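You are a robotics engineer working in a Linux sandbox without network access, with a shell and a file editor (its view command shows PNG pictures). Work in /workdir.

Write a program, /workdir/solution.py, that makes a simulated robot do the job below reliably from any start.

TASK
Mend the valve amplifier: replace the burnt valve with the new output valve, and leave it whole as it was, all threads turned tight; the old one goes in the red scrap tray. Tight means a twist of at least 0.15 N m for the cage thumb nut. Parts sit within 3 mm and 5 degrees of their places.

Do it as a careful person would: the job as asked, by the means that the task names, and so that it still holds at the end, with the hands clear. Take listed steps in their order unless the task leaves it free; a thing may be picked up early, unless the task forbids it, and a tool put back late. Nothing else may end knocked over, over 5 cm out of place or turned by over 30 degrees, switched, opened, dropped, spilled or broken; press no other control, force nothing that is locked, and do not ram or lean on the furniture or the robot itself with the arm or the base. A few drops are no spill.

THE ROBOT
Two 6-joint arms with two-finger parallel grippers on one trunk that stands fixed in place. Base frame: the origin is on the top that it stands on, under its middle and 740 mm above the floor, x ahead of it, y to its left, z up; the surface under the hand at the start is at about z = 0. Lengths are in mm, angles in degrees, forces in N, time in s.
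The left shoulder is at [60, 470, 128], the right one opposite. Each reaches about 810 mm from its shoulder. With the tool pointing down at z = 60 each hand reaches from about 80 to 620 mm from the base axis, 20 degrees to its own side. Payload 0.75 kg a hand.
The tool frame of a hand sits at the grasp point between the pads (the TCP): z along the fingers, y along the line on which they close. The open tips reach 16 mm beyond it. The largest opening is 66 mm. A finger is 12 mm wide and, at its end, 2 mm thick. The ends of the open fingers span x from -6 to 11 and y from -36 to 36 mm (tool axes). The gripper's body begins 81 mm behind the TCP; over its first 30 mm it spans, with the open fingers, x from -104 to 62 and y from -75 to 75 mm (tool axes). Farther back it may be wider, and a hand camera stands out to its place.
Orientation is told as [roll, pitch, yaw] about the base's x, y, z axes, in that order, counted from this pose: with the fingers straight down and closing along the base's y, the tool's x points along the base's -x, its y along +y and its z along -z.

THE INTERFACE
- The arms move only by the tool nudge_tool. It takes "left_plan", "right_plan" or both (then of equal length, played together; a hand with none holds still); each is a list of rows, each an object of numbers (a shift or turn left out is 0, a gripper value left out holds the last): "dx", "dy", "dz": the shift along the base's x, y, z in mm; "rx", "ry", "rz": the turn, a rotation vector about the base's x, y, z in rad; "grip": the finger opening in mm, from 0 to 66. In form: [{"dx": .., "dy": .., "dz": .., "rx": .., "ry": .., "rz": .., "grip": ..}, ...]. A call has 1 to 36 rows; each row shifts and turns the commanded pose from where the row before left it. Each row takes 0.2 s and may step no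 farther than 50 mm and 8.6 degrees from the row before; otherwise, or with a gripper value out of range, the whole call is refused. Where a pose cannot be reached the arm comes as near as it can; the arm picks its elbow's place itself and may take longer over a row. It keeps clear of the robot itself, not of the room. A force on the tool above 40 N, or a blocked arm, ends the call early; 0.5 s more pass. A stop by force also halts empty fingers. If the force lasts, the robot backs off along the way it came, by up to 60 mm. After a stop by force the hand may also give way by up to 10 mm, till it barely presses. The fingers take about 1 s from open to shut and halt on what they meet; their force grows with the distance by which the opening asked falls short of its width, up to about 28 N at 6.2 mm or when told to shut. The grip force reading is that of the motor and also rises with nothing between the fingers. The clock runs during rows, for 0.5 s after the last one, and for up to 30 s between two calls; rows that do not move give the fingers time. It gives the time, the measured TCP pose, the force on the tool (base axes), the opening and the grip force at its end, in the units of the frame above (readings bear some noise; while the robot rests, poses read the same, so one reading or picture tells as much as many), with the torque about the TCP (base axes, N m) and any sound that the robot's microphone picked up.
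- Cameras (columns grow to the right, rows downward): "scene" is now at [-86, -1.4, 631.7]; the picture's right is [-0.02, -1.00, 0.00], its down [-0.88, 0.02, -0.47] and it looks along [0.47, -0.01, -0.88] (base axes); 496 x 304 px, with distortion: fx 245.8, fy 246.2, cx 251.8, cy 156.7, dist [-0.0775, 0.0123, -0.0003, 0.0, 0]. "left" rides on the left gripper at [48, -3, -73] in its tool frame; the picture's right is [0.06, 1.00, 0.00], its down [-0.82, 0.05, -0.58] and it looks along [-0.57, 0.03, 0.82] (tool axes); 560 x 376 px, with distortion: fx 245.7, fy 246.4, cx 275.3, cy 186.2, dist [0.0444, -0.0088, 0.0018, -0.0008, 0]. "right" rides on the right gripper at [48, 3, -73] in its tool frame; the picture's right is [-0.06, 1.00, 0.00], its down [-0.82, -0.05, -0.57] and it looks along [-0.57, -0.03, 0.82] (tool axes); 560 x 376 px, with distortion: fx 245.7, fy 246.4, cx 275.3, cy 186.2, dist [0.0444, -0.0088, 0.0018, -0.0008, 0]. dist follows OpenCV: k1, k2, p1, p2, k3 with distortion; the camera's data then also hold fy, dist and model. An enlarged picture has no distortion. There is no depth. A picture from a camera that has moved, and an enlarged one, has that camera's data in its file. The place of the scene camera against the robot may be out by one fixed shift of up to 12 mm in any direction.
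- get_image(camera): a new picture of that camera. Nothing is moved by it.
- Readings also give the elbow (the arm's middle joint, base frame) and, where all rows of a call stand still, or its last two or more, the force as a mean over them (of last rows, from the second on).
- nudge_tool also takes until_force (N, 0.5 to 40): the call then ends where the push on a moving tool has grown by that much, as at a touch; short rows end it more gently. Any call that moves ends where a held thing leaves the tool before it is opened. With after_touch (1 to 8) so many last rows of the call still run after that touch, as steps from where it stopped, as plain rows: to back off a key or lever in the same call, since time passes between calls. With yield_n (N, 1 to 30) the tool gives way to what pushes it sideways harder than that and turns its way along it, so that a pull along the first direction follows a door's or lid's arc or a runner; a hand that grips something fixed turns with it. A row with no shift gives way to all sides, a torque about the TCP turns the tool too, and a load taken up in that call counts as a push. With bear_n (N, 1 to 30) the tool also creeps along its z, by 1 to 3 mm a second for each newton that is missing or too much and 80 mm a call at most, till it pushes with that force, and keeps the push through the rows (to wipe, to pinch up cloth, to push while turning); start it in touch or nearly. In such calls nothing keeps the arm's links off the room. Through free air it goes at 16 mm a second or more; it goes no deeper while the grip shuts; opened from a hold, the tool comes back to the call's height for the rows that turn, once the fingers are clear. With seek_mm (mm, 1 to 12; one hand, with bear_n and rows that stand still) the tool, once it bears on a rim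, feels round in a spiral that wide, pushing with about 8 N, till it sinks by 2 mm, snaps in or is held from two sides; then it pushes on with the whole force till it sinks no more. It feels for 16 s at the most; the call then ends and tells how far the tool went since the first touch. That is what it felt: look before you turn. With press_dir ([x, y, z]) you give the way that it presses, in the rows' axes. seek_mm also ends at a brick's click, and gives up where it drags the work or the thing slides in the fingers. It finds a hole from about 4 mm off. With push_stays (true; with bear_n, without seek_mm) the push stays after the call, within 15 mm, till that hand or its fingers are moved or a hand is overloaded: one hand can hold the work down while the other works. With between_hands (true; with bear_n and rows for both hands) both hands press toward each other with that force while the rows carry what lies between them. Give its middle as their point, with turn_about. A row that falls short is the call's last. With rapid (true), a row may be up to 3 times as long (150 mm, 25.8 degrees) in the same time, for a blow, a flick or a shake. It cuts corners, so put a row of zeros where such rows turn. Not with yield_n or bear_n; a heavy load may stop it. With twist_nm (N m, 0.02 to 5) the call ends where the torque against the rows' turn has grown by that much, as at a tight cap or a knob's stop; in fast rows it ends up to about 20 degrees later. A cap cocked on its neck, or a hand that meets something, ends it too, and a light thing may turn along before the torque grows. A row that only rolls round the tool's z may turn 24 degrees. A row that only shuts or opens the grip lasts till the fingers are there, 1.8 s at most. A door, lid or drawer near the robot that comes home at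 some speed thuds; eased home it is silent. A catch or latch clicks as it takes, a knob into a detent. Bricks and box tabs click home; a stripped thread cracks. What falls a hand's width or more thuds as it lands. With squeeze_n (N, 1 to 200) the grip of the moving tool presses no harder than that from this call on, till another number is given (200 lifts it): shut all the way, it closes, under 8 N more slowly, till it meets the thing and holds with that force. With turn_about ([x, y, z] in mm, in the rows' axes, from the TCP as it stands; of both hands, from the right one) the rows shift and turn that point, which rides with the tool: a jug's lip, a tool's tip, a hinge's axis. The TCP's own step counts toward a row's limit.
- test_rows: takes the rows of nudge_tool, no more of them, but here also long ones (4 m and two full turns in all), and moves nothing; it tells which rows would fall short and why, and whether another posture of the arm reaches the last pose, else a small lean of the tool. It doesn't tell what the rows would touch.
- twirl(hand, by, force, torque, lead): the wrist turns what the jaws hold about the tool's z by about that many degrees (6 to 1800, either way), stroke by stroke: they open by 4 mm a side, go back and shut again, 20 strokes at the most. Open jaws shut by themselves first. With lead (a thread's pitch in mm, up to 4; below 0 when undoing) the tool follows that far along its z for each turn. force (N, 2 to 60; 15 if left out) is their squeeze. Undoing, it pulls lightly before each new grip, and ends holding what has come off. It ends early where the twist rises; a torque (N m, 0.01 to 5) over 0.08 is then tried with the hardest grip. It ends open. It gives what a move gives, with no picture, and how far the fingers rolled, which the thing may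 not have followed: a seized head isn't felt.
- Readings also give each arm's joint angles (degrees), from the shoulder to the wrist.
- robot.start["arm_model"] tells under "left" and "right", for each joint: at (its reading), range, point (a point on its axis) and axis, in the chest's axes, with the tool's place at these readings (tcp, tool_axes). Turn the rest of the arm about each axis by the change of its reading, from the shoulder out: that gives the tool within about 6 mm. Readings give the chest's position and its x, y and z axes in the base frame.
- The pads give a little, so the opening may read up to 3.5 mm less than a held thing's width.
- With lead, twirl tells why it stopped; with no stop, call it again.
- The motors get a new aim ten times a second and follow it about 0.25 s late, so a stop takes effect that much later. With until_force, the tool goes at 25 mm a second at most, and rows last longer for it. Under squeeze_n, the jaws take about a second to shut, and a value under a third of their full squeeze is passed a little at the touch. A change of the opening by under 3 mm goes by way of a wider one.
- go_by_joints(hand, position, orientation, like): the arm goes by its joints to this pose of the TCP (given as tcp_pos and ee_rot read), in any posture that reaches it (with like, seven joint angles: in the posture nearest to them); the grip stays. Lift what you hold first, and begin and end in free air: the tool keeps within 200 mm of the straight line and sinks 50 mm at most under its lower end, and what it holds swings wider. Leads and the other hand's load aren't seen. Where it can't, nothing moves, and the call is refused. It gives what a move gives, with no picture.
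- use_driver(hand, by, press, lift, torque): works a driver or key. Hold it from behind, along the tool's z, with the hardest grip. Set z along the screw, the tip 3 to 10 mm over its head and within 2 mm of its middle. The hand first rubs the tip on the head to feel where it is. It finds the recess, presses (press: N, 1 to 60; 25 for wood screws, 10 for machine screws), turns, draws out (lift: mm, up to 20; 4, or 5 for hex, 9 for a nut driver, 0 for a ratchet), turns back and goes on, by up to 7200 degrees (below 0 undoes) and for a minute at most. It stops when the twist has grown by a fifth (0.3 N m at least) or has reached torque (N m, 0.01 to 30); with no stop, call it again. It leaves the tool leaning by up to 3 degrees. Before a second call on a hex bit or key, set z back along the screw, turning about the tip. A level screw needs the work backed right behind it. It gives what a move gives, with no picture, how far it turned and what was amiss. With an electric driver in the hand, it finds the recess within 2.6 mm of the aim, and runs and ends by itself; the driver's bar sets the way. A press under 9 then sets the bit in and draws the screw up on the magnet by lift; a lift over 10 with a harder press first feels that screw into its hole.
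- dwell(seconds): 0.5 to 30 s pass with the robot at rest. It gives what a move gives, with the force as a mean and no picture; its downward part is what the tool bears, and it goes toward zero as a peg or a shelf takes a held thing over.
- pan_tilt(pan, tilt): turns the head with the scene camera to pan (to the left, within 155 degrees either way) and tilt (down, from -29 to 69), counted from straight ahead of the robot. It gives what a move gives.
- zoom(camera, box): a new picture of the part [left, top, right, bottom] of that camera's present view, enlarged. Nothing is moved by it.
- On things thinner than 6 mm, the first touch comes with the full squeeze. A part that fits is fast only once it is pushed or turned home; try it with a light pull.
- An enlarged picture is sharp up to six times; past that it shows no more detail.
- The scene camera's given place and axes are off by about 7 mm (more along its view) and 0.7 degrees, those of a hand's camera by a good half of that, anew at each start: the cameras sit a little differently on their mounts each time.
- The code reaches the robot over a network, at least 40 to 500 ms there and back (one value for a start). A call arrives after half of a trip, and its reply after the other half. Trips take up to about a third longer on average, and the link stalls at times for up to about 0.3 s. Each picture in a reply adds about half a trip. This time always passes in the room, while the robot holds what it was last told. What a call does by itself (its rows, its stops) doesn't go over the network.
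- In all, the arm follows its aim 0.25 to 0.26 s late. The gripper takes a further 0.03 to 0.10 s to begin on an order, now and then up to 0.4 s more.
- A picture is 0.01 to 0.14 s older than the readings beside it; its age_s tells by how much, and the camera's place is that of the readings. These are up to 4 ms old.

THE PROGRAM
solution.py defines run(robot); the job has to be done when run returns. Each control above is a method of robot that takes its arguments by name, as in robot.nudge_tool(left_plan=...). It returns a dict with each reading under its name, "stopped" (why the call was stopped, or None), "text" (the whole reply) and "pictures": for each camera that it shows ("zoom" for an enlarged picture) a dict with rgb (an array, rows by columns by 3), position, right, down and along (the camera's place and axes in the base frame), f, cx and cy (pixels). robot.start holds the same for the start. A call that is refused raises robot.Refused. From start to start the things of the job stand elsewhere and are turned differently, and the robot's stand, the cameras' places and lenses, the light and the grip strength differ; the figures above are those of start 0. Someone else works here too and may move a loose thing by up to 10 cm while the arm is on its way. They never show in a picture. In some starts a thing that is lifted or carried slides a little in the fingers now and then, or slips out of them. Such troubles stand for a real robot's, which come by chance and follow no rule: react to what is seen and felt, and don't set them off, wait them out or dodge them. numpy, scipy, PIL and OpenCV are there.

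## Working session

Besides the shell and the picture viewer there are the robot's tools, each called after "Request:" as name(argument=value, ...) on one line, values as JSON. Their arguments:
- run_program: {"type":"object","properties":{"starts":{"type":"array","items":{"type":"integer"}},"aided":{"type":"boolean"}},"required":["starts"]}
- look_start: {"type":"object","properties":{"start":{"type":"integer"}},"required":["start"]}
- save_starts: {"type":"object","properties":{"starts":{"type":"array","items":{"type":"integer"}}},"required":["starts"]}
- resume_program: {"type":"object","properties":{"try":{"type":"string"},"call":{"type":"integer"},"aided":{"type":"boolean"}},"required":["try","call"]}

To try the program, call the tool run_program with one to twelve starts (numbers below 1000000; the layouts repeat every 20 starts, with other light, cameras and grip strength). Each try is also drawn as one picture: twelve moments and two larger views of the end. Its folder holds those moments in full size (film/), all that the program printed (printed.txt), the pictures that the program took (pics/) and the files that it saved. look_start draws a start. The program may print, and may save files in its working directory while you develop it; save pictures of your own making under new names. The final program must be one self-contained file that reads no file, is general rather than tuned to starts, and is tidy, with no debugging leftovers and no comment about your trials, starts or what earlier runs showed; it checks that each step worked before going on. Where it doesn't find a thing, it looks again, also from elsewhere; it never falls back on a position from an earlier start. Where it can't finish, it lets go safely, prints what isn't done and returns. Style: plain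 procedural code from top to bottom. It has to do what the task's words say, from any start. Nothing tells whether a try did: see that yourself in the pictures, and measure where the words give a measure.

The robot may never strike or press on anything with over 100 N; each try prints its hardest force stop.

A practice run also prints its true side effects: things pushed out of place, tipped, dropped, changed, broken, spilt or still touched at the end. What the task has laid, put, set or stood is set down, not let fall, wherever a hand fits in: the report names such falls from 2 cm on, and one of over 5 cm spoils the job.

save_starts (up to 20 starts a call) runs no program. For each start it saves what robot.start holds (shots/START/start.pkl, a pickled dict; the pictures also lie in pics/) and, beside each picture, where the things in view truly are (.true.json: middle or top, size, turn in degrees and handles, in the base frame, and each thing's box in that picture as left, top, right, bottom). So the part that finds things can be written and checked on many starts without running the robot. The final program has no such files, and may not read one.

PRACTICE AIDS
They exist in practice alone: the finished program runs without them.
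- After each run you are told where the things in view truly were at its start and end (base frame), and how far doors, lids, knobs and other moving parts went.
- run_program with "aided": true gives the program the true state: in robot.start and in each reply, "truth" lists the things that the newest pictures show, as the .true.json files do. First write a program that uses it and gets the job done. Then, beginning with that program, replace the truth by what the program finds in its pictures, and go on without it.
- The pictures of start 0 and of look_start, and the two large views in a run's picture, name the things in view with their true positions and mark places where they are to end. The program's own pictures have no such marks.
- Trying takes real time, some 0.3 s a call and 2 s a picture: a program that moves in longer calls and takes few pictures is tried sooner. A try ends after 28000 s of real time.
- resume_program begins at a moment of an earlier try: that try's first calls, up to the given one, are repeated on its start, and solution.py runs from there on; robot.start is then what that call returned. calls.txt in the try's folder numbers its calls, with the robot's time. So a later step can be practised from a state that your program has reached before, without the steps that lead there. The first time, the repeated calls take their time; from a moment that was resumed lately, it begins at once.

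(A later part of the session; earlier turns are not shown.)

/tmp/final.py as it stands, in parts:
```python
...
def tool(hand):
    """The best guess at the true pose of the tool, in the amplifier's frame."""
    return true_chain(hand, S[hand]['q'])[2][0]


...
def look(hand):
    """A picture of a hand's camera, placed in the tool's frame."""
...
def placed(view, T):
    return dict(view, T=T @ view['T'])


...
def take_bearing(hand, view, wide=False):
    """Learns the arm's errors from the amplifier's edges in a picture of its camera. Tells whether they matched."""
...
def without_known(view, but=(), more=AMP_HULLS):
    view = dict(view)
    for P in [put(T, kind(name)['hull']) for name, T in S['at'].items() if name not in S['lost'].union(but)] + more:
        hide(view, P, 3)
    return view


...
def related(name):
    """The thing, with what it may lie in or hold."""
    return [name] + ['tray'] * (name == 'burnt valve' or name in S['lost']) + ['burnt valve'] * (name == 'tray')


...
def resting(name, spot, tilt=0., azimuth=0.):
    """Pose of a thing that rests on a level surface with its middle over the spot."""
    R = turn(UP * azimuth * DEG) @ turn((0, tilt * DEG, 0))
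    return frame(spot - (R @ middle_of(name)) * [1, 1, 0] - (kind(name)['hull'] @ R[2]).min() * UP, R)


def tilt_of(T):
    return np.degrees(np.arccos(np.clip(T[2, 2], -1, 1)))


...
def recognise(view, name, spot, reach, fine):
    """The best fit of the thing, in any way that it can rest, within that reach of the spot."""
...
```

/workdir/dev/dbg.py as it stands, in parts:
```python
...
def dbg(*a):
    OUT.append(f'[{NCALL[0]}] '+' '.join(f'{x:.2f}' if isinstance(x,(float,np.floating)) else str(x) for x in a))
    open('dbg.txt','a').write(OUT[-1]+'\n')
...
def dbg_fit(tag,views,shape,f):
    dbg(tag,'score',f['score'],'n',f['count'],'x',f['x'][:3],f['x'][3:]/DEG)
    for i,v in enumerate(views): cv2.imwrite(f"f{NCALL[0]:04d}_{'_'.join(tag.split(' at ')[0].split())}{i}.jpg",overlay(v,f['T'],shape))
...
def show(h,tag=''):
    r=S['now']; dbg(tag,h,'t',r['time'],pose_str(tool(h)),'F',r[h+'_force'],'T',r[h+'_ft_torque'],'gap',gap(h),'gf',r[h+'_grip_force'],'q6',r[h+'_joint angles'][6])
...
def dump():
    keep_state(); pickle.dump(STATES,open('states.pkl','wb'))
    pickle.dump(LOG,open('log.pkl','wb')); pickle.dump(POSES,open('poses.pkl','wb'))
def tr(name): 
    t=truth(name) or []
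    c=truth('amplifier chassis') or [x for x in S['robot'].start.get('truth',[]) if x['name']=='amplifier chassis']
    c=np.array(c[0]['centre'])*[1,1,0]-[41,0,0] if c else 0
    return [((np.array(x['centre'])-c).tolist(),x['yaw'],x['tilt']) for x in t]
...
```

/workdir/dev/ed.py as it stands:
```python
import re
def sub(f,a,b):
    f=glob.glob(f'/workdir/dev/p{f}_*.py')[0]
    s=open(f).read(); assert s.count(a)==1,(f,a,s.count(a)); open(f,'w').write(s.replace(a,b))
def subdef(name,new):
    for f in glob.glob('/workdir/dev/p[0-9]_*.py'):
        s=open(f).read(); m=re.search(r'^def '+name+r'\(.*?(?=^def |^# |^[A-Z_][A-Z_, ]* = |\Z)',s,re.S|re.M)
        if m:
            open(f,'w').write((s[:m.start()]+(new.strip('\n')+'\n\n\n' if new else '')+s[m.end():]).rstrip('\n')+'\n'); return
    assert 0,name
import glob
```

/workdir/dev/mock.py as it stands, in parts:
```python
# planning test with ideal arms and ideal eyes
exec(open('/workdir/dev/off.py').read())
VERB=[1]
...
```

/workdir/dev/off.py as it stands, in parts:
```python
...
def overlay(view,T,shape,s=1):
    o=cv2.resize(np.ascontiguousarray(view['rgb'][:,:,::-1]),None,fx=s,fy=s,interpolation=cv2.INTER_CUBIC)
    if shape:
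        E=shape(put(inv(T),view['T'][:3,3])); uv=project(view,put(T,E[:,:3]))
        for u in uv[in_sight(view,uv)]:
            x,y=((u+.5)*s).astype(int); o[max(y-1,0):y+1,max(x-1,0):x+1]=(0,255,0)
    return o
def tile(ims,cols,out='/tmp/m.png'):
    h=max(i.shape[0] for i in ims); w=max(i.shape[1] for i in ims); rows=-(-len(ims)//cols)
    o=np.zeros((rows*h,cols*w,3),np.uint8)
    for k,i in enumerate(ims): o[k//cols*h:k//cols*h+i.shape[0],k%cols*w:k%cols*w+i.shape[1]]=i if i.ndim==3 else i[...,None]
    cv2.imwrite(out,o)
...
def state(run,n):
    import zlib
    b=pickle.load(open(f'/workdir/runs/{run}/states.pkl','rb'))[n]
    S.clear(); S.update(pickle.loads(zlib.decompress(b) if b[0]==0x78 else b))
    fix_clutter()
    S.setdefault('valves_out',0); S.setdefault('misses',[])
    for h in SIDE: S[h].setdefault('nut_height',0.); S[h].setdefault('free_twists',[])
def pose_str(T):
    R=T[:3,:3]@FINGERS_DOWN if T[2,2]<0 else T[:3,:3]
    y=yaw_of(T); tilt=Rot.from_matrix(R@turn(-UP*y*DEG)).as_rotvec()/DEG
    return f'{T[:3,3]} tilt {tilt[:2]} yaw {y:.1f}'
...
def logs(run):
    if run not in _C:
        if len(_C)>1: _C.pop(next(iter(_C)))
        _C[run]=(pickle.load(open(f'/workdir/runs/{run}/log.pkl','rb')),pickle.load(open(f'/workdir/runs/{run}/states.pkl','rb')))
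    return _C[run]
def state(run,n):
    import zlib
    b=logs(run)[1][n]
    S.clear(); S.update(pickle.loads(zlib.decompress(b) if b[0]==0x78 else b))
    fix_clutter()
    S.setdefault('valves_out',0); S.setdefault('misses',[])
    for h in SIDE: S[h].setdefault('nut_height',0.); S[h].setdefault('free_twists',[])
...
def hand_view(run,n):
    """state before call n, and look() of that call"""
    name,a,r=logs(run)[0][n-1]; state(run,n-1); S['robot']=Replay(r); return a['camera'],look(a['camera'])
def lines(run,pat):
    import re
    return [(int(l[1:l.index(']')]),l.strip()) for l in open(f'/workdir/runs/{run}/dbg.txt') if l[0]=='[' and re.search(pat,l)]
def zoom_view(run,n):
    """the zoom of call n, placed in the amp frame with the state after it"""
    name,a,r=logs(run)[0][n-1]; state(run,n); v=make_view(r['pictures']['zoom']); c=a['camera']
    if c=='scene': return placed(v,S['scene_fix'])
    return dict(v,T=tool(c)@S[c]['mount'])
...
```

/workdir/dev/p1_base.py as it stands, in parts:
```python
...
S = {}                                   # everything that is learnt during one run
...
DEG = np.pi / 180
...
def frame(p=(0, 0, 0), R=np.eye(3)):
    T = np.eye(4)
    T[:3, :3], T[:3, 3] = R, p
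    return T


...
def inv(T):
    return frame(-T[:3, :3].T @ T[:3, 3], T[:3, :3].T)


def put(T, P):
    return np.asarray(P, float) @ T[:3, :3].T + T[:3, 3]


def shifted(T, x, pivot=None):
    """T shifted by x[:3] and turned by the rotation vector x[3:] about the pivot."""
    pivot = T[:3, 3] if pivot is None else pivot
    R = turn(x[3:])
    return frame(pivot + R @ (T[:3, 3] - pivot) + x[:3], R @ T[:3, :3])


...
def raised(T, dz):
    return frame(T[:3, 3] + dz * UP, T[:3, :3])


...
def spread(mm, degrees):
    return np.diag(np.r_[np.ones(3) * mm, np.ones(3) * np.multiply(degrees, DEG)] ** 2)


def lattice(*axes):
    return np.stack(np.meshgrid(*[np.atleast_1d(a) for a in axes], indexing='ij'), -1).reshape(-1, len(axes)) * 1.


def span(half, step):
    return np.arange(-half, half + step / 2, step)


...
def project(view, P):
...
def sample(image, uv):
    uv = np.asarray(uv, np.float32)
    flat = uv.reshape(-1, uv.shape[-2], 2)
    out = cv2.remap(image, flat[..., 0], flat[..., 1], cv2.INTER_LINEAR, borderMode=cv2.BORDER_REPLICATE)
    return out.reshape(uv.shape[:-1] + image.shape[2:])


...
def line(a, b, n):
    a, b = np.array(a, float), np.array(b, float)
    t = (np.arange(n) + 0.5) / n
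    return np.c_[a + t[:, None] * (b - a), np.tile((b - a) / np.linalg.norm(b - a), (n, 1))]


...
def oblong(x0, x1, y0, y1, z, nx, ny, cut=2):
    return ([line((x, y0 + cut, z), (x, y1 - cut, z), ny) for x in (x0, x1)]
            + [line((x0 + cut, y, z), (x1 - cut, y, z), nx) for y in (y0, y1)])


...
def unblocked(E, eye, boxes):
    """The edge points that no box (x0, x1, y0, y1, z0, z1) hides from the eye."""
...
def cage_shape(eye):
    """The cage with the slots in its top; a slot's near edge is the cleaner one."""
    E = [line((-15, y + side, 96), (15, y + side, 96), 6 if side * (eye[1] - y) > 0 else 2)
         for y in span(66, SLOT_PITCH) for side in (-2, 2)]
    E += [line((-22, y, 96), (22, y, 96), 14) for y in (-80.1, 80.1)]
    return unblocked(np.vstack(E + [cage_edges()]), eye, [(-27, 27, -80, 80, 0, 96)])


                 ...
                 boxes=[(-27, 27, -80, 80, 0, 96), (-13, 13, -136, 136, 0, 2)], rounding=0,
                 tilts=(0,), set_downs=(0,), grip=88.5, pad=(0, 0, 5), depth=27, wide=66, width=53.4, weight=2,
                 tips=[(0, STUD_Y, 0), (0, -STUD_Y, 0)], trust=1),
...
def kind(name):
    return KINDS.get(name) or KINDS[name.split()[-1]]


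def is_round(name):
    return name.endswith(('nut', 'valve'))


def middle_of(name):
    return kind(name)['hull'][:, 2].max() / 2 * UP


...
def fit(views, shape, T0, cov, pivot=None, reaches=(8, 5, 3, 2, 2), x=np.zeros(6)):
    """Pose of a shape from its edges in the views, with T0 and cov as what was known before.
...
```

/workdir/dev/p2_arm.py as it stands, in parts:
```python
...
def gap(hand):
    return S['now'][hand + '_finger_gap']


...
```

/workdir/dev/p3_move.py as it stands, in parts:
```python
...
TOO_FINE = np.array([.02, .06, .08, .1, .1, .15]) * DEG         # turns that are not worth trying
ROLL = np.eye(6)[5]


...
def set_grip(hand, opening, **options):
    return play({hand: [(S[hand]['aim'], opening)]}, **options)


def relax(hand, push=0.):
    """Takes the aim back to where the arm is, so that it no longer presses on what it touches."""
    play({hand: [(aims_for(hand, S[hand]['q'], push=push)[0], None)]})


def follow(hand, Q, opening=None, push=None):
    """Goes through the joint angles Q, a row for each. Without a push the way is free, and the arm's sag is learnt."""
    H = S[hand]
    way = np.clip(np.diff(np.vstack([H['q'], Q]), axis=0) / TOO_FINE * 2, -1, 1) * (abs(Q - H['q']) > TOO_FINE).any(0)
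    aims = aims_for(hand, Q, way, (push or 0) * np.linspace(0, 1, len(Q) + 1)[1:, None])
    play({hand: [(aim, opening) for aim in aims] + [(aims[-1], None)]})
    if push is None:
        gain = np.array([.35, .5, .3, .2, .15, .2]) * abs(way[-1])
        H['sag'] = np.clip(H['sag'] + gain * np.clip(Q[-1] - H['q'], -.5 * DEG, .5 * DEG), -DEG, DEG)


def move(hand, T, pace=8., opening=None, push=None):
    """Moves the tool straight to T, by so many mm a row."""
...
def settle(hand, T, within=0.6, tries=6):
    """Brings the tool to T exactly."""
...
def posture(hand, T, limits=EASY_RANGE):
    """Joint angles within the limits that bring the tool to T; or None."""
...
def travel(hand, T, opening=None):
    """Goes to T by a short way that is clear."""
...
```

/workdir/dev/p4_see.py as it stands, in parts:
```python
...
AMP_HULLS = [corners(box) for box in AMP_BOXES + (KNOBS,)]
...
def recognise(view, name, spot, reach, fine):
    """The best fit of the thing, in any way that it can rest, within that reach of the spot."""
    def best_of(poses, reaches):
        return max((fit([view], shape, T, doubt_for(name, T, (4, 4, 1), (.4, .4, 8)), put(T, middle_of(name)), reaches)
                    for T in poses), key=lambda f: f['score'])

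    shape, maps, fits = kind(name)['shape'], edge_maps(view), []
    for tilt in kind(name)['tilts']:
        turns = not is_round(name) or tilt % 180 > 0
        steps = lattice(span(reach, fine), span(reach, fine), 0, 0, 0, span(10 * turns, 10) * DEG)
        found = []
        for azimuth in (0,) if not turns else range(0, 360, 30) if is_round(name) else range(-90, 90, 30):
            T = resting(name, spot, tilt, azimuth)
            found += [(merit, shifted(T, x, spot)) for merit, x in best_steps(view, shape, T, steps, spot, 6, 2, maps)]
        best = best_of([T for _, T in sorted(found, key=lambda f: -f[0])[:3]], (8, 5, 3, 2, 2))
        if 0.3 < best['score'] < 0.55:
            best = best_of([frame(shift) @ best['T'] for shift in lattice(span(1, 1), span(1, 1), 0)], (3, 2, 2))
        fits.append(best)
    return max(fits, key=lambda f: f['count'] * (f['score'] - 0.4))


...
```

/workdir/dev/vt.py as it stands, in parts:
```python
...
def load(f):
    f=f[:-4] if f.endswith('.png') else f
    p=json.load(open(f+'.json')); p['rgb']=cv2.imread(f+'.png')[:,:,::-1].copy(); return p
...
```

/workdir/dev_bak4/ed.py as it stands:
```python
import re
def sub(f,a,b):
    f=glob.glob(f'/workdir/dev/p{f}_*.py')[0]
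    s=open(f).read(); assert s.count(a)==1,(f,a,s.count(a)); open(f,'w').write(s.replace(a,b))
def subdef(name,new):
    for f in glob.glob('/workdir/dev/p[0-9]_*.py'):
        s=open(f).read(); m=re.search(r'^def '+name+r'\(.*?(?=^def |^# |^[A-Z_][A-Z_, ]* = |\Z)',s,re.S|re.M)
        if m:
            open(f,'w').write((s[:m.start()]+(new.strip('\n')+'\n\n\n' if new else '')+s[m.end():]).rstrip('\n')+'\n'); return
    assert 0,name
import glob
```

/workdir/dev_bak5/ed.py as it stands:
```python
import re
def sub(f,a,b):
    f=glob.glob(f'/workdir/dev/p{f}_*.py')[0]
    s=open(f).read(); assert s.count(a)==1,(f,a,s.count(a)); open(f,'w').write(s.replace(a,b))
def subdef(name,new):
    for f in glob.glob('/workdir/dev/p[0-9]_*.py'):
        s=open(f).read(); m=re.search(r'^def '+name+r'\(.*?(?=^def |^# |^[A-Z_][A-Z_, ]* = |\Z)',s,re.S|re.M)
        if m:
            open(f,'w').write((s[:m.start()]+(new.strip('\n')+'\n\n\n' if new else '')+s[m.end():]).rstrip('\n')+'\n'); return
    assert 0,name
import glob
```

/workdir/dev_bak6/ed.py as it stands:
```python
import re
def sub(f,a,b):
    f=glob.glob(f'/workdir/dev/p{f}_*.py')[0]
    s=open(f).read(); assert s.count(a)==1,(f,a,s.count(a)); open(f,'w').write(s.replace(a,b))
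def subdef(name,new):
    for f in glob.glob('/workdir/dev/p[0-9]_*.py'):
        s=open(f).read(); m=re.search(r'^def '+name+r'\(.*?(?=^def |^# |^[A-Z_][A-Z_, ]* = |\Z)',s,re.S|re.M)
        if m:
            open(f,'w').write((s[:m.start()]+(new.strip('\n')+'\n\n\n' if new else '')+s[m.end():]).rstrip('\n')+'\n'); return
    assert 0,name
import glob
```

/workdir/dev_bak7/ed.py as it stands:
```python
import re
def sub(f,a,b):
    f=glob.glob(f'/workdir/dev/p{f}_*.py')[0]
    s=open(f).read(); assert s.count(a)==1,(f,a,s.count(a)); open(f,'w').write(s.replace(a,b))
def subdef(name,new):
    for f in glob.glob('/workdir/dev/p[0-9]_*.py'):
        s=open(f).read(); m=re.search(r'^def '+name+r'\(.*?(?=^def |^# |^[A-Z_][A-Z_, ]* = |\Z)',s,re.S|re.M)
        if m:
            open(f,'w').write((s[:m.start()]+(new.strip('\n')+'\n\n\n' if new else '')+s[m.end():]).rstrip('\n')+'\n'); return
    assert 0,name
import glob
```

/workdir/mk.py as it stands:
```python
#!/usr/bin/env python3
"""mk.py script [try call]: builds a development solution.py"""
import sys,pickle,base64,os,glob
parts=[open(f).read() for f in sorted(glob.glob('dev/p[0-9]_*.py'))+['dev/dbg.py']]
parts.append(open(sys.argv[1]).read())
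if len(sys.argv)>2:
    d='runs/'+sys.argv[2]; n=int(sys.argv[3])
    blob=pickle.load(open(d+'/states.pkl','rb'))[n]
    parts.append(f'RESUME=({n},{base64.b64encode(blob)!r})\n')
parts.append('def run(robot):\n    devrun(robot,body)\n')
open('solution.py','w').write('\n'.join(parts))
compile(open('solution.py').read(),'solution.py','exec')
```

View /tmp/m.png

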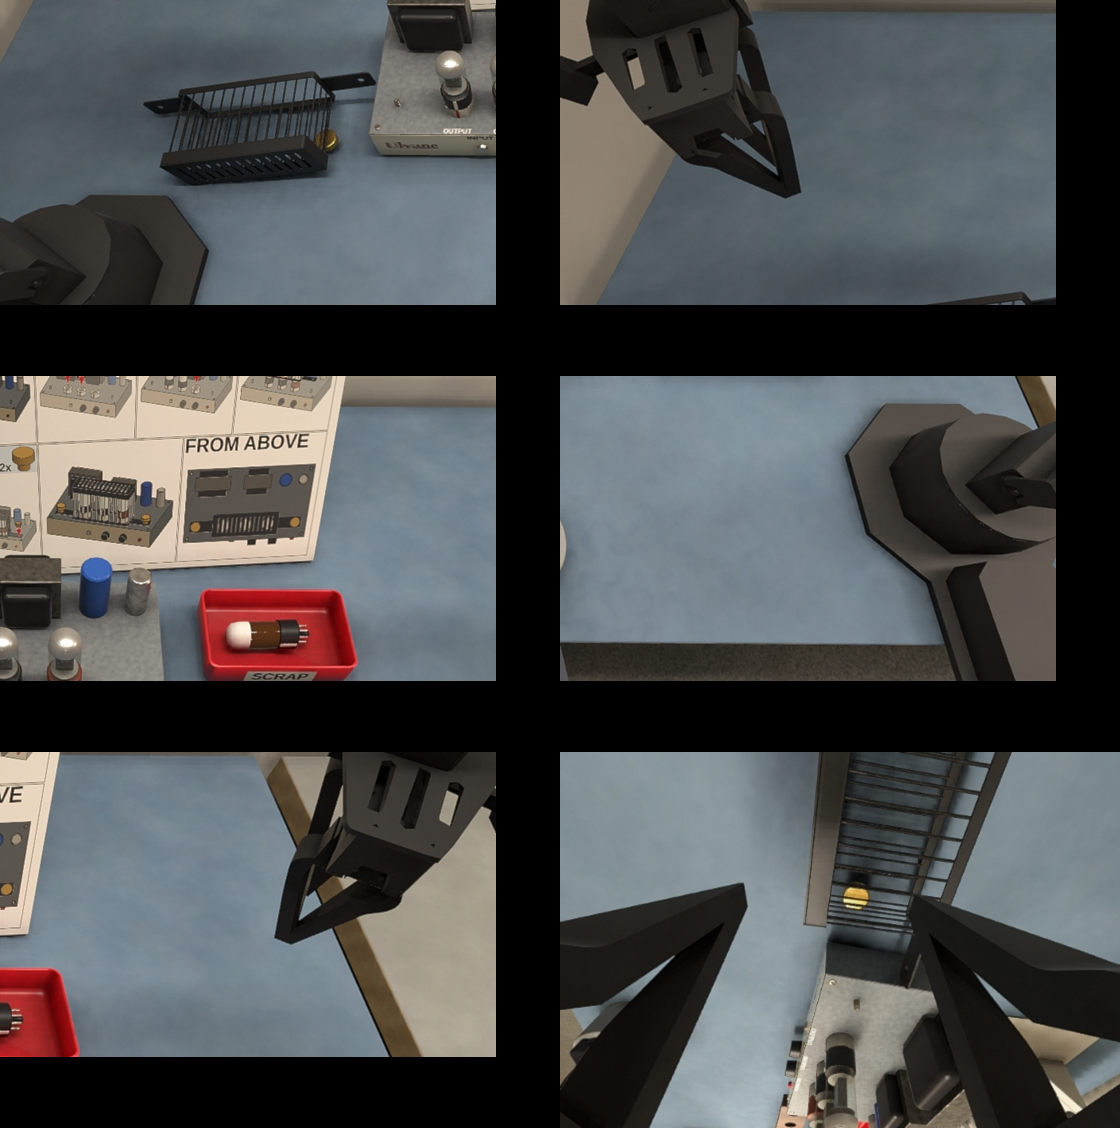

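```bash
cd /workdir; rm -f /tmp/m.png; cat > /tmp/a.py <<'E'
exec(open('/workdir/dev/off.py').read())
run='033_start317'
v=zoom_view(run,245)
def shp(eye):
    E=oblong(-27.1,27.1,-80.1,80.1,96,12,36,5)+oblong(-27.1,27.1,-80.1,80.1,81.1,8,24,5)+oblong(-27.1,27.1,-80.1,80.1,0.3,8,24,5)
    for s in (1,-1):
        E+=[line((x,s*84,.6),(x,s*131,.6),12) for x in (-13.25,13.25)]
    return unblocked(np.vstack(E),eye,[(-27,27,-80,80,0,96)])
best=None
for az in (170,180,190,200):
  for tx in (-8,0,8):
    T=resting('cage',np.array([-21,286,8.]),90,az); T=shifted(T,np.r_[0,0,0,tx*DEG,0,0],put(T,middle_of('cage')))
    f=fit([v],shp,T,spread(6,4),put(T,middle_of('cage')),(12,8,5,3,2,2))
    if best is None or f['score']>best['score']: best=f
print(best['score'],best['T'],put(S['amp']@best['T'],middle_of('cage')))
T=best['T']; ims=[overlay(v,T,shp,2)]
hand,h=hand_view(run,268); h=placed(h,pickle.load(open(f'runs/{run}/poses.pkl','rb'))[268][hand]); state(run,269); h['T']=tool(hand)@S[hand]['mount']
f=fit([h],shp,T,spread(4,2),put(T,middle_of('cage'))); print(f['score'],f['x'][:3],f['x'][3:]/DEG)
ims.append(overlay(h,f['T'],shp,1.6))
for vv,TT in ((v,T),(h,f['T'])):
    P=lattice(-26.,span(90,.2),np.arange(-5,101,.2)).reshape(901,-1,3).transpose(1,0,2)
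    im=sample(vv['rgb'],project(vv,put(TT,P)))[:,:,::-1].copy()
    im=np.clip(im*2.,0,255).astype(np.uint8)
    for y in range(-80,81,10): cv2.line(im,(450+5*y,0),(450+5*y,12),(0,0,255),1)
    ims.append(im)
    b=im[200:300].mean((0,2)); import scipy.signal as sg
    print((sg.find_peaks(-b,prominence=8)[0]-450)/5)
pickle.dump(f['T'],open('/tmp/cageT.pkl','wb')); print(repr(f['T']))
tile(ims,2)
E
python3 /tmp/a.py
```

```text
0.6530793386660687 [[  0.01   0.03  -1.    24.97]
 [ -0.19  -0.98  -0.03 293.5 ]
 [ -0.98   0.19  -0.    38.24]
 [  0.     0.     0.     1.  ]] [238.5  337.69  38.1 ]
0.6894351737415146 [ 1.65 -0.56 -1.34] [1.1  1.25 1.69]
[-69.8 -57.4 -47.8 -43.8 -37.2 -24.4 -18.  -13.   -5.2  -1.2  10.4  21.6  33.4  45.4  55.6  71.2]
[-17.6 -16.4  -9.4  -5.2  -0.2   7.    8.8  18.8  26.8  31.   35.8  42.8  44.6  54.2  62.4  66.4  69.4  72.8  77.4  81.2]
array([[ -0.01,   0.06,  -1.  ,  26.56],
       [ -0.18,  -0.98,  -0.06, 294.36],
       [ -0.98,   0.17,   0.02,  35.89],
       [  0.  ,   0.  ,   0.  ,   1.  ]])
```

View /tmp/m.png

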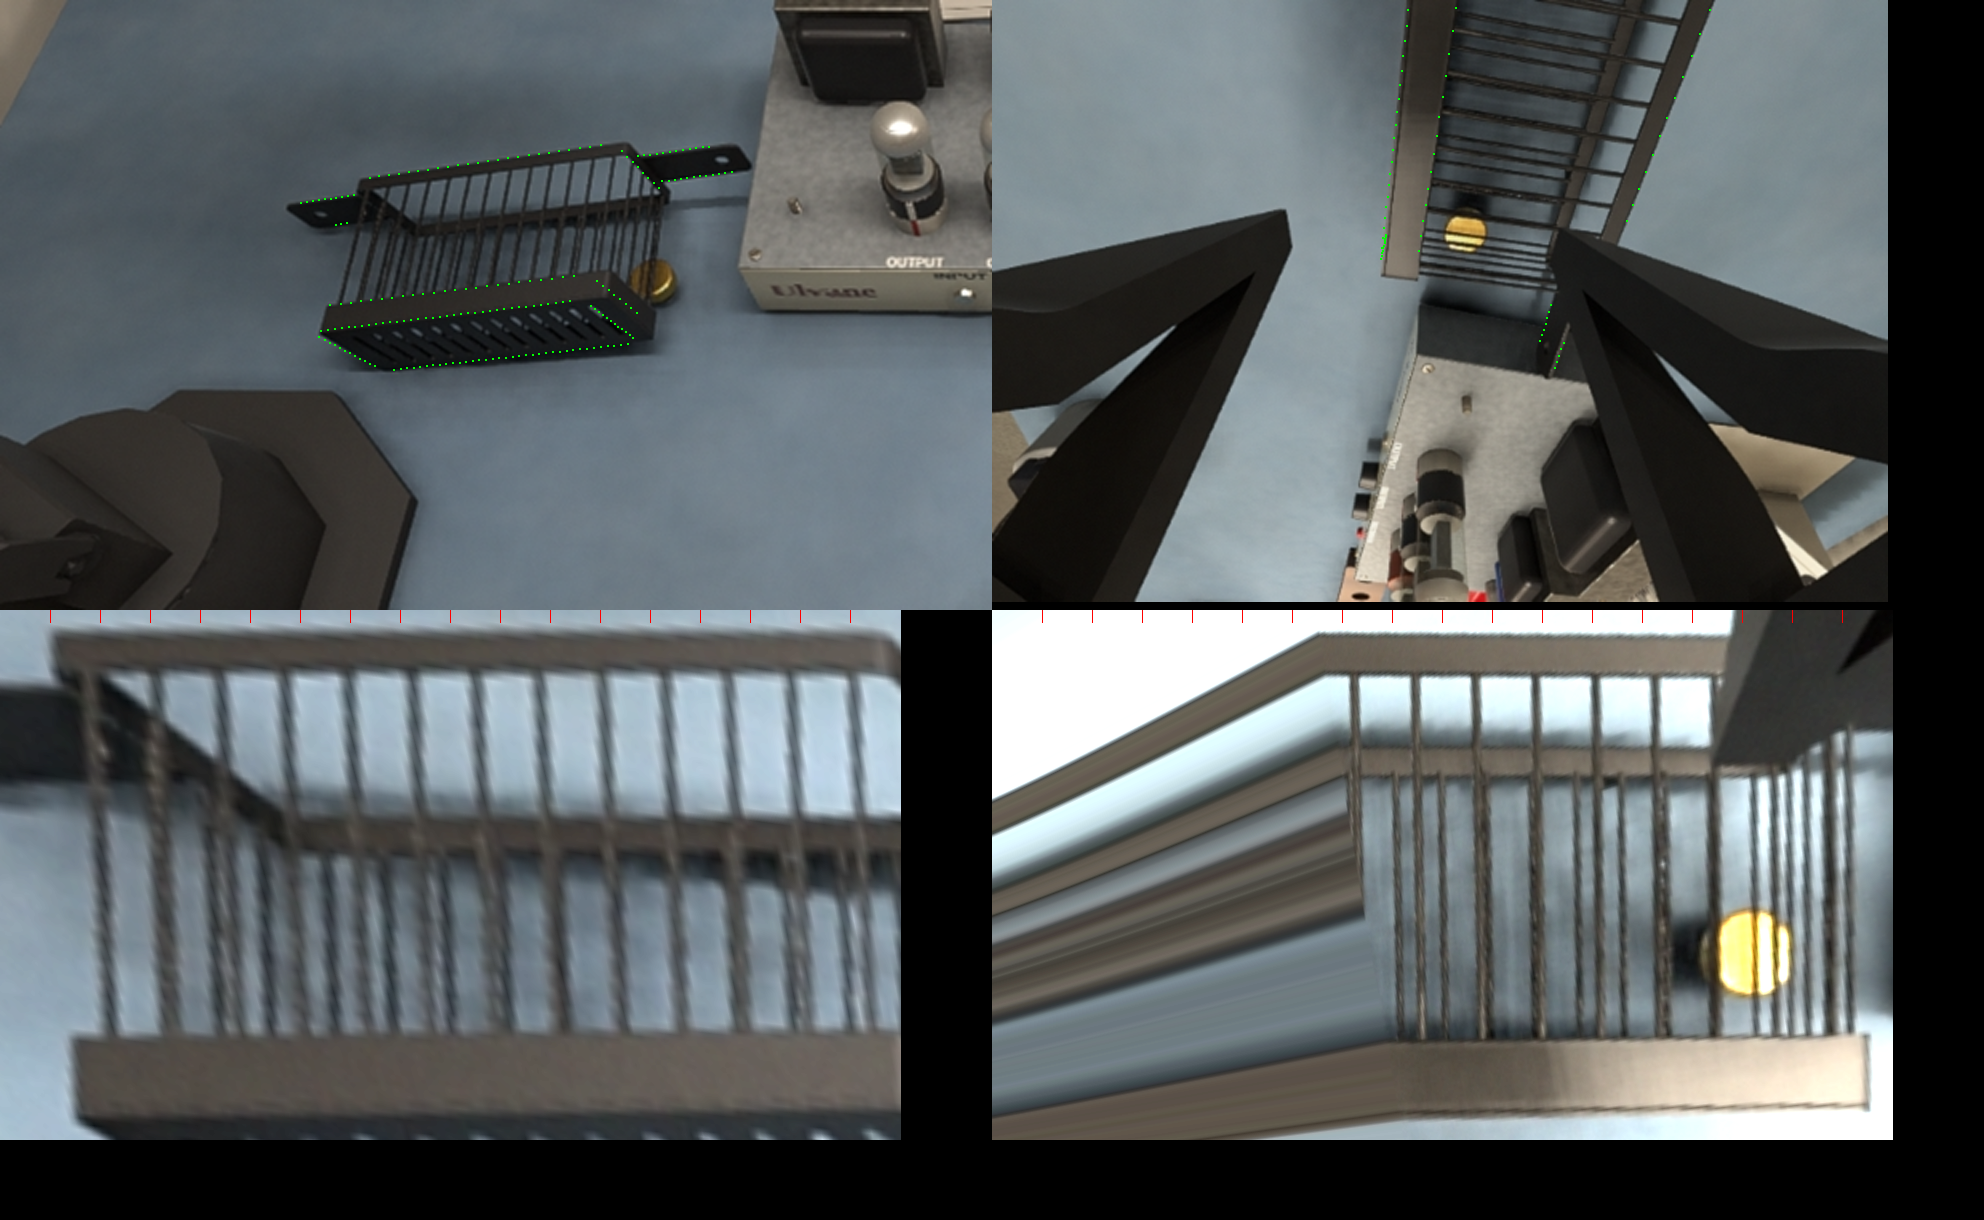

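```bash
cd /workdir; cat > /tmp/e.py <<'E'
import glob; exec(open('/workdir/dev/ed.py').read())
sub(3,"-.5 * DEG, .5 * DEG), -DEG, DEG)","-.5 * DEG, .5 * DEG), -MOST_SAG, MOST_SAG)")
sub(3,"ROLL = np.eye(6)[5]\n","MOST_SAG = 2.5 * DEG\nROLL = np.eye(6)[5]\n")
E
python3 /tmp/e.py
cat > dev/h6.py <<'E'
def body():
    T=np.array([[ 0.01,0.03,-1.,20],[-0.19,-0.98,-0.03,293.5],[-0.98,0.19,0,37],[0,0,0,1.]]); T[:3,:3]=Rot.from_matrix(T[:3,:3]).as_matrix()
    def shp(eye):
        E=oblong(-27.1,27.1,-80.1,80.1,96,12,36,5)+oblong(-27.1,27.1,-80.1,80.1,81.1,8,24,5)+oblong(-27.1,27.1,-80.1,80.1,0.3,8,24,5)+oblong(-27.1,27.1,-80.1,80.1,8,8,24,5)
        for s in (1,-1):
            E+=[line((x,s*84,.6),(x,s*131,.6),12) for x in (-13.25,13.25)]
        return unblocked(np.vstack(E),eye,[(-27,27,-80,80,0,96)])
    relax('left'); set_grip('left',30)
    S['at']['cage']=T; S['lost'].discard('cage')
    hand='left'
    def G(depth):
        # tool z along +x of the cage, y along the cage's y
        best=None
        for s in (1,-1):
            z=np.array([1.,0,0]); y=np.array([0,s*1.,0]); R=np.array([np.cross(y,z),y,z]).T
            P=frame((-26+depth-16,0,62),R)
            q=posture(hand,S['at']['cage']@P)
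            if q is not None and (best is None or abs(q[5])<best[0]): best=(abs(q[5]),P)
        return S['at']['cage']@best[1]
    travel(hand,G(-90),30)
    for d in (-40,-15,-10):
        v=look(hand); take_bearing(hand,v); v=placed(v,tool(hand))
        T=S['at']['cage']; m=put(T,middle_of('cage'))
        f=max((fit([v],shp,T,spread(6,3),m,(12,8,5,3,2,2),x) for x in lattice(span(6,6),span(6,6),0,0,0,0)),key=lambda f:f['score'])
        dbg_fit('lying',[v],shp,f); S['at']['cage']=f['T']; dbg(repr(f['T']),tr('valve cage'))
        settle(hand,G(d),1)
    look(hand)
    for d in (-4,0,4,8,12):
        move(hand,G(d),2,push=0); show(hand,f'depth {d}'); dbg(put(inv(S['at']['cage'])@tool(hand),(0,0,16)),tr('valve cage')); look(hand)
    set_grip(hand,0); show(hand,'shut'); look(hand)
    move(hand,raised(tool(hand),25),3,push=-2); show(hand,'lifted'); look(hand); dbg(tr('valve cage'))
E
./mk.py dev/h6.py 033_start317 232
```

```text
(no output)
```

Request:
resume_program(try="033_start317", call=232, aided=true)

```text
start 317: the program ran to its end; ended at 523 s after 32 calls; force stops 1, the hardest at 40 N; side effects: va cage is still touched; picture: runs/035_start317/film.png
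truly, at the start (base frame, mm): valve cage middle [252.0, 50.0, 104.0], turned -90.0 degrees; output valve middle [252.0, 104.0, 100.0], turned -90.0 degrees; output valve middle [139.0, -160.0, 43.0], turned 107.0 degrees; rectifier valve middle [252.0, -4.0, 100.0], turned -90.0 degrees; cage thumb nut middle [252.0, 172.0, 68.0], turned -90.0 degrees; cage thumb nut middle [252.0, -72.0, 68.0], turned -90.0 degrees; burnt valve middle [252.0, 50.0, 100.0], turned -90.0 degrees; red scrap tray top [345.0, -225.0, 4.0], turned -90.0 degrees; amplifier chassis middle [293.0, 50.0, 62.0], turned -90.0 degrees; scrap tray middle [345.0, -225.0, 17.0], turned -90.0 degrees; valve holder middle [235.0, -270.0, 10.0], turned 0.0 degrees; leaflet middle [541.0, -75.0, 133.0], turned -86.0 degrees
truly, at the end (base frame, mm): valve cage middle [233.0, 333.0, 37.0], turned -86.0 degrees; output valve middle [252.0, 104.0, 100.0], turned -90.0 degrees; output valve middle [252.0, 50.0, 100.0], turned -90.0 degrees; rectifier valve middle [252.0, -4.0, 100.0], turned -90.0 degrees; cage thumb nut middle [231.0, 259.0, 10.0], turned -51.0 degrees; cage thumb nut middle [228.0, -138.0, 10.0], turned 144.0 degrees; burnt valve middle [345.0, -219.0, 19.0], turned 11.0 degrees; red scrap tray top [345.0, -225.0, 4.0], turned -90.0 degrees; valve holder middle [235.0, -270.0, 10.0], turned 0.0 degrees; scrap tray middle [345.0, -225.0, 17.0], turned -90.0 degrees; amplifier chassis middle [293.0, 50.0, 62.0], turned -90.0 degrees; leaflet middle [541.0, -75.0, 133.0], turned -86.0 degrees
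MISSED stopped in row 6 (left hand): the force on the tool passed its limit at 40 N (the readings are from after the stop); the commanded pose is now the measured one
```

```bash
cd /workdir; tail -32 runs/035_start317/dbg.txt | cut -c1-230; rm -f /tmp/m.png; cat > /tmp/a.py <<'E'
exec(open('/workdir/dev/off.py').read())
run='035_start317'
L=logs(run)[0]
ims=[cv2.imread(f) for f in sorted(glob.glob(f'runs/{run}/f*lying*'))][-1:]+[list(r['pictures'].values())[0]['rgb'][:,:,::-1] for nm,a,r in L if nm=='get_image'][-5:]
tile(ims,2)
E
python3 /tmp/a.py
```

```text
[234] travel left 0 [[-43.0, 317.0, 166.0]] ends [137.  89.] 14
[236] bearing left score 0.80 n 70 x [-0.34 -0.72  0.39] [-0.23  0.2  -0.08]
[236] lying score 0.74 n 139 x [ 5.4  -0.83  2.11] [ 0.41 -0.16  2.39]
[236] array([[  0.02,   0.07,  -1.  ,  25.3 ],
       [ -0.18,  -0.98,  -0.07, 294.66],
       [ -0.98,   0.18,  -0.01,  39.26],
       [  0.  ,   0.  ,   0.  ,   1.  ]]) [([-21.0, 286.0, 37.0], -86.0, 90)]
[242] settled left 5 1.92 [-1.11  1.18  1.38  0.39  0.15  0.88]
[243] bearing left score 0.74 n 50 x [-0.23 -0.06  0.18] [-0.    0.03 -0.01]
[243] lying score 0.76 n 138 x [ 0.35 -2.4  -0.64] [1.94 0.42 0.1 ]
[243] array([[  0.01,   0.07,  -1.  ,  25.64],
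       [ -0.15,  -0.99,  -0.07, 292.34],
       [ -0.99,   0.15,  -0.  ,  38.39],
       [  0.  ,   0.  ,   0.  ,   1.  ]]) [([-21.0, 286.0, 37.0], -86.0, 90)]
[249] settled left 5 2.33 [-1.41  1.56 -0.18  0.41  0.4   0.47]
[250] bearing left score 0.67 n 25 x [ 0.07  0.08 -0.16] [0.01 0.   0.02]
[250] lying score 0.77 n 138 x [ 0.28 -1.26 -0.11] [1.04 0.21 0.14]
[250] array([[  0.01,   0.08,  -1.  ,  25.91],
       [ -0.13,  -0.99,  -0.08, 291.2 ],
       [ -0.99,   0.13,   0.  ,  38.16],
       [  0.  ,   0.  ,   0.  ,   1.  ]]) [([-21.0, 286.0, 37.0], -86.0, 90)]
[254] settled left 4 0.84 [-0.63  0.22 -0.81  0.19  0.38  0.24]
[256] depth -4 left t 516.00 [-35.1  292.6   83.49] tilt [-7.67 -0.72] yaw 4.3 F [0.1, 0.3, 2.9] T [0.1, 0.05, 0.01] gap 29.90 gf 0.10 q6 36.20
[256] [-29.62  -0.01  60.74] [([-21.0, 286.0, 37.0], -86.0, 90)]
[258] depth 0 left t 517.50 [-35.38 292.44  80.63] tilt [-7.68 -0.7 ] yaw 4.2 F [-1.2, 2.9, 9.5] T [0.28, 0.17, -0.02] gap 30.20 gf 0.80 q6 36.00
[258] [-26.77  -0.25  61.03] [([-21.0, 286.0, 37.0], -86.0, 90)]
[260] depth 4 left t 519.20 [-34.56 291.86  79.98] tilt [-7.77 -0.81] yaw 4.2 F [-9.6, 11.0, 27.6] T [0.58, 0.28, -0.08] gap 30.40 gf 1.50 q6 36.00
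[260] [-26.04   0.33  60.24] [([-21.0, 286.0, 37.0], -86.0, 90)]
[262] depth 8 left t 521.30 [-33.78 290.97  80.39] tilt [-7.93 -1.15] yaw 4.2 F [-12.6, 10.7, 35.6] T [0.87, 0.66, 0.07] gap 30.90 gf 2.70 q6 36.30
[262] [-26.32   1.38  59.44] [([-20.0, 285.0, 37.0], -85.0, 90)]
[264]    >> nudge_tool stopped in row 6 (left hand): the force on the tool passed its limit at 40 N (the readings are from after the stop); the commanded pose is now the measured one | STOPPED stopped in row 6 (left hand): the for
[264] MISSED stopped in row 6 (left hand): the force on the tool passed its limit at 40 N (the readings are from after the stop); the commanded pose is now the measured one
```

View /tmp/m.png

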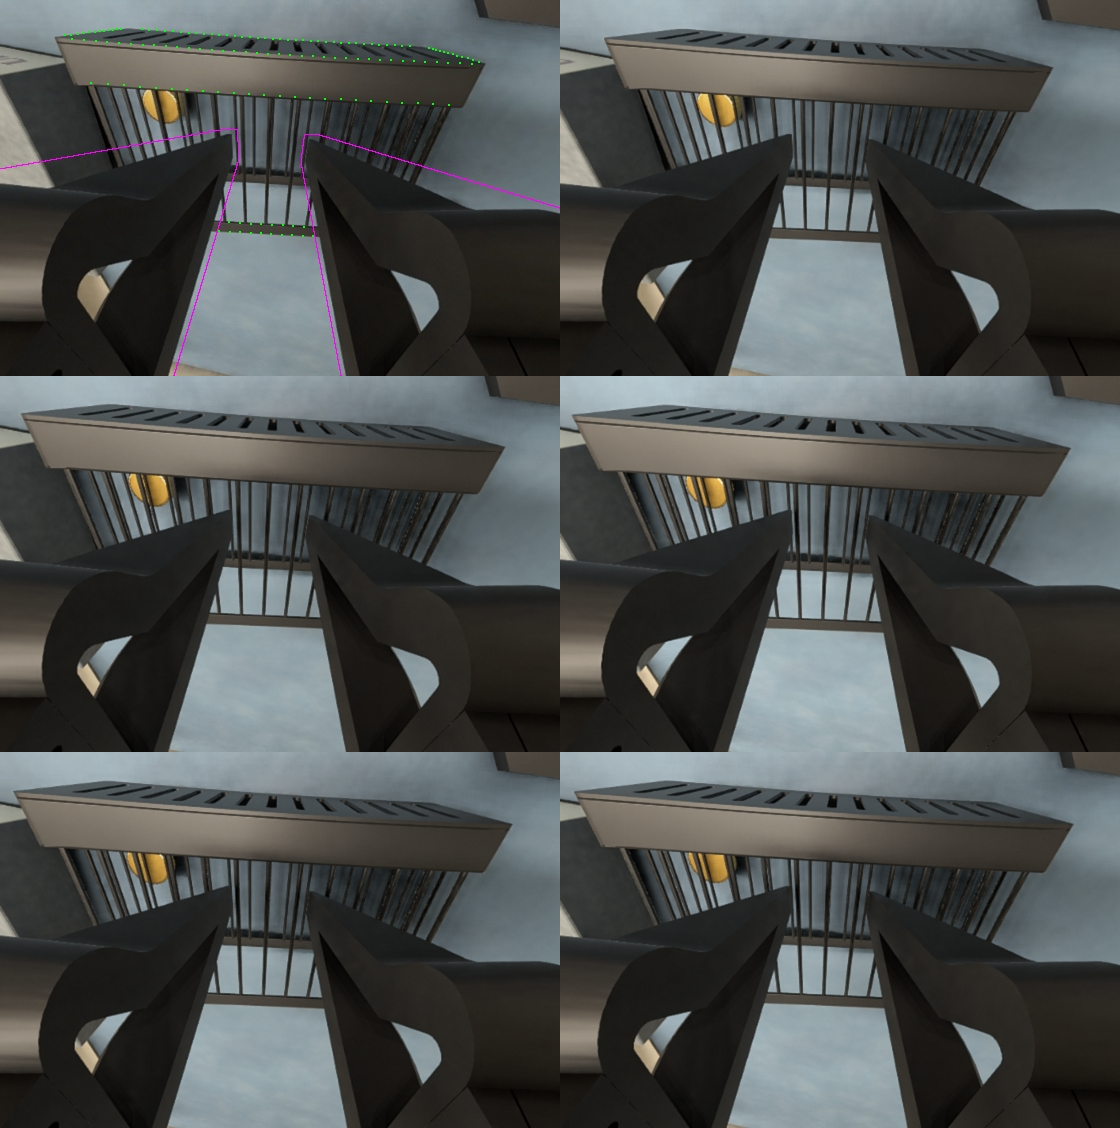

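```bash
cd /workdir; cat > /tmp/a.py <<'E'
exec(open('/workdir/dev/off.py').read())
for run,n0 in (('033_start317',232),('028_start100',107)):
    L=logs(run)[0]
    for n,l in lines(run,'travel|>>|TROUBLE|survey|cage at|STEP'):
        if n0-4<n<n0+22: print(l[:330])
    for n in (n0-2,n0-1,n0):
        state(run,n); nm,a,r=L[n-1]; print(n,nm,len(a.get('left_plan',[])),pose_str(tool('left')),gap('left'))
E
python3 /tmp/a.py
```

```text
[231] travel left 16 [[24.0, 238.0, 252.0], [0.0, 1.0, 252.0]] ends [16.11 26.3 ] 14
[232]    >> nudge_tool stopped in row 13 (left hand): the held thing left the tool; the commanded pose is now the measured one | STOPPED stopped in row 13 (left hand): the held thing left the tool; the commanded pose is now the measured one
[232] TROUBLE putting the cage back the cage slipped out of the fingers
[235] travel left 0 [[9.0, 295.0, 260.0]] ends [137.15 163.89] 14
[245] cage at [-44. 280.   0.] score 0.45 n 292 x [-0.92 -0.2  -0.1 ] [-0.02 -0.11 -0.05]
[246] cage at [228. 564.   0.] score 0.25 n 290 x [2.06 2.24 0.48] [ 0.14 -0.38 -0.25]
[247] cage at [-328.  388.    0.] score 0.17 n 242 x [ 0.5  -1.22 -0.06] [0.01 0.01 1.07]
[248] cage at [  68. -192.    0.] score 0.32 n 254 x [-0.86  1.03 -0.07] [0.05 0.06 0.02]
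[249] cage at [  88. -296.    4.] score 0.28 n 253 x [1.44 0.8  0.1 ] [ 0.01  0.11 -1.05]
[250] cage at [-312. -456.    0.] score 0.12 n 309 x [-0.37  0.03  0.01] [-0.02  0.01  2.94]
[251] cage at [ 0.  0. 56.] score 0.31 n 245 x [-0.12  0.55 -0.01] [-0.04  0.    0.12]
[251] survey {'tray': '[  92.27 -275.41   -0.4 ] tilt [ 0.23 -0.08] yaw 0.1', 'left nut': '[-23.21 211.51   0.03] tilt [-0.01  0.02] yaw -0.0', 'right nut': '[ -25.23 -188.97    0.03] tilt [0.03 0.03] yaw -0.0', 'burnt valve': '[  91.94 -312.24   21.35] tilt [88.08  0.65] yaw 90.4', 'cage': '[-53.81 251.94  -0.03] tilt [-0.   -0
230 nudge_tool 4 [ 56.42 341.32 109.92] tilt [-0.05  0.21] yaw -90.0 53.4
231 get_image 0 [ 56.41 341.51 109.89] tilt [-0.03  0.1 ] yaw -90.1 53.4
232 nudge_tool 33 [ 30.88 245.97 240.19] tilt [-0.02 -0.35] yaw -90.1 0.0
[106] travel left 22 [[22.0, 238.0, 252.0], [56.0, 341.0, 112.0]] ends [25.74 20.  ] 14
[107]    >> nudge_tool stopped in row 34 (left hand): the held thing left the tool; the commanded pose is now the measured one | STOPPED stopped in row 34 (left hand): the held thing left the tool; the commanded pose is now the measured one
[107] TROUBLE taking the cage off the cage slipped out of the fingers
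[111] travel left 0 [[5.0, 296.0, 260.0]] ends [ 97.07 169.37] 14
[121] cage at [ 76. 348.   0.] score 0.89 n 280 x [-0.55 -1.02  0.28] [0.3  0.09 0.12]
[121] survey {'tray': '[  92.12 -275.67   -0.25] tilt [0.08 0.01] yaw 0.1', 'new valve': '[-117.78 -233.05   -0.14] tilt [-0.15 -0.11] yaw -0.0', 'left nut': '[-22.96 211.88   0.09] tilt [-0.03  0.02] yaw 0.0', 'right nut': '[ -23.95 -187.36    0.05] tilt [0.02 0.02] yaw -0.0', 'cage': '[ 61.86 325.83   0.28] tilt [0.3  0.09] ya
[127] cage at [ 61.94 325.58   0.  ] score 0.87 n 280 x [1.39 1.48 0.48] [0.27 0.17 0.12]
[127] survey {'tray': '[  92.08 -275.68   -0.24] tilt [0.08 0.03] yaw 0.1', 'new valve': '[-117.82 -232.99   -0.06] tilt [-0.16 -0.1 ] yaw -0.0', 'left nut': '[-22.83 211.85   0.05] tilt [-0.03  0.01] yaw 0.0', 'right nut': '[ -23.83 -187.42    0.  ] tilt [0.01 0.03] yaw -0.0', 'cage': '[ 61.51 325.61   0.48] tilt [0.27 0.17] ya
[127] STEP laying the burnt valve in the tray 326.20
105 nudge_tool 5 [  0.27   1.01 173.74] tilt [0.66 0.1 ] yaw -90.0 53.3
106 nudge_tool 9 [ -0.39   1.71 251.52] tilt [ 0.42 -0.04] yaw -90.0 53.3
107 nudge_tool 34 [ 58.8  341.52 113.37] tilt [ 0.05 -0.51] yaw -90.1 0.1
```

```bash
cd /workdir; cat > /tmp/e.py <<'E'
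import glob; exec(open('/workdir/dev/ed.py').read())
sub(1,'''    """The cage with the slots in its top; a slot's near edge is the cleaner one."""
''','''    """The cage with its rim and the slots in its top; a slot's near edge is the cleaner one."""
''')
sub(1,"""    E += [line((-22, y, 96), (22, y, 96), 14) for y in (-80.1, 80.1)]
""","""    E += [line((-22, y, 96), (22, y, 96), 14) for y in (-80.1, 80.1)] + oblong(-27.1, 27.1, -80.1, 80.1, 0, 8, 24, 5)
""")
sub(1,"tilts=(0,), set_downs=(0,), grip=88.5","tilts=(0, 90), set_downs=(0,), grip=88.5")
sub(4,"for azimuth in (0,) if not turns else range(0, 360, 30) if is_round(name) else range(-90, 90, 30):","for azimuth in range(-90, 270 if tilt else 90, 30) if turns else (0,):")
E
python3 /tmp/e.py
cat > /tmp/a.py <<'E'
exec(open('/workdir/dev/off.py').read())
import os
ims=[]
for run,n,spot in (('033_start317',245,(-44,280,0)),('033_start317',260,(-54,252,0)),('033_start317',248,(68,-192,0)),('033_start317',249,(88,-296,4)),('033_start317',251,(0,0,56)),('028_start100',121,(76,348,0)),('033_start304',115,(105,342,0))):
    v=zoom_view(run,n); S['lost'].add('cage'); v=without_known(v,related('cage'),AMP_HULLS[-2:])
    size=np.linalg.norm(np.ptp(kind('cage')['hull'],axis=0)); t=time.time()
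    f=recognise(v,'cage',np.array(spot,float),14+size/5,1.5+size/120)
    print(run,n,f['score'],f['count'],put(f['T'],middle_of('cage')),tilt_of(f['T']),f['T'][:3,1],time.time()-t)
    ims.append(overlay(v,f['T'],cage_shape,1.3))
tile(ims,3)
E
rm -f /tmp/m.png; python3 /tmp/a.py
```

```text
033_start317 245 0.5317531333323734 325 [-15.44 292.08  27.2 ] 89.97063863630076 [ 0.17 -0.99  0.  ] 1.7808973789215088
033_start317 260 0.5357235610656625 325 [-15.47 292.23  27.27] 89.95164439285875 [ 0.17 -0.99  0.  ] 1.7702445983886719
033_start317 248 0.3839107770397593 171 [ 103.84 -151.79   27.08] 89.9888201954245 [ 0.01  1.   -0.  ] 1.6489965915679932
033_start317 249 0.22795066262151312 174 [ 133.56 -233.22   31.02] 90.00530542612684 [ 0.34  0.94 -0.  ] 1.644460678100586
033_start317 251 0.4445852393703857 152 [-16.62  19.    83.16] 90.02011717365768 [0. 1. 0.] 1.7262015342712402
028_start100 121 0.8931656492285543 340 [ 62.   325.66  48.21] 0.30807675210810836 [-0.    1.    0.01] 1.718869686126709
033_start304 115 0.8797876049440885 337 [105.15 342.04  48.18] 0.2139208360857616 [-0.  1.  0.] 1.6410205364227295
```

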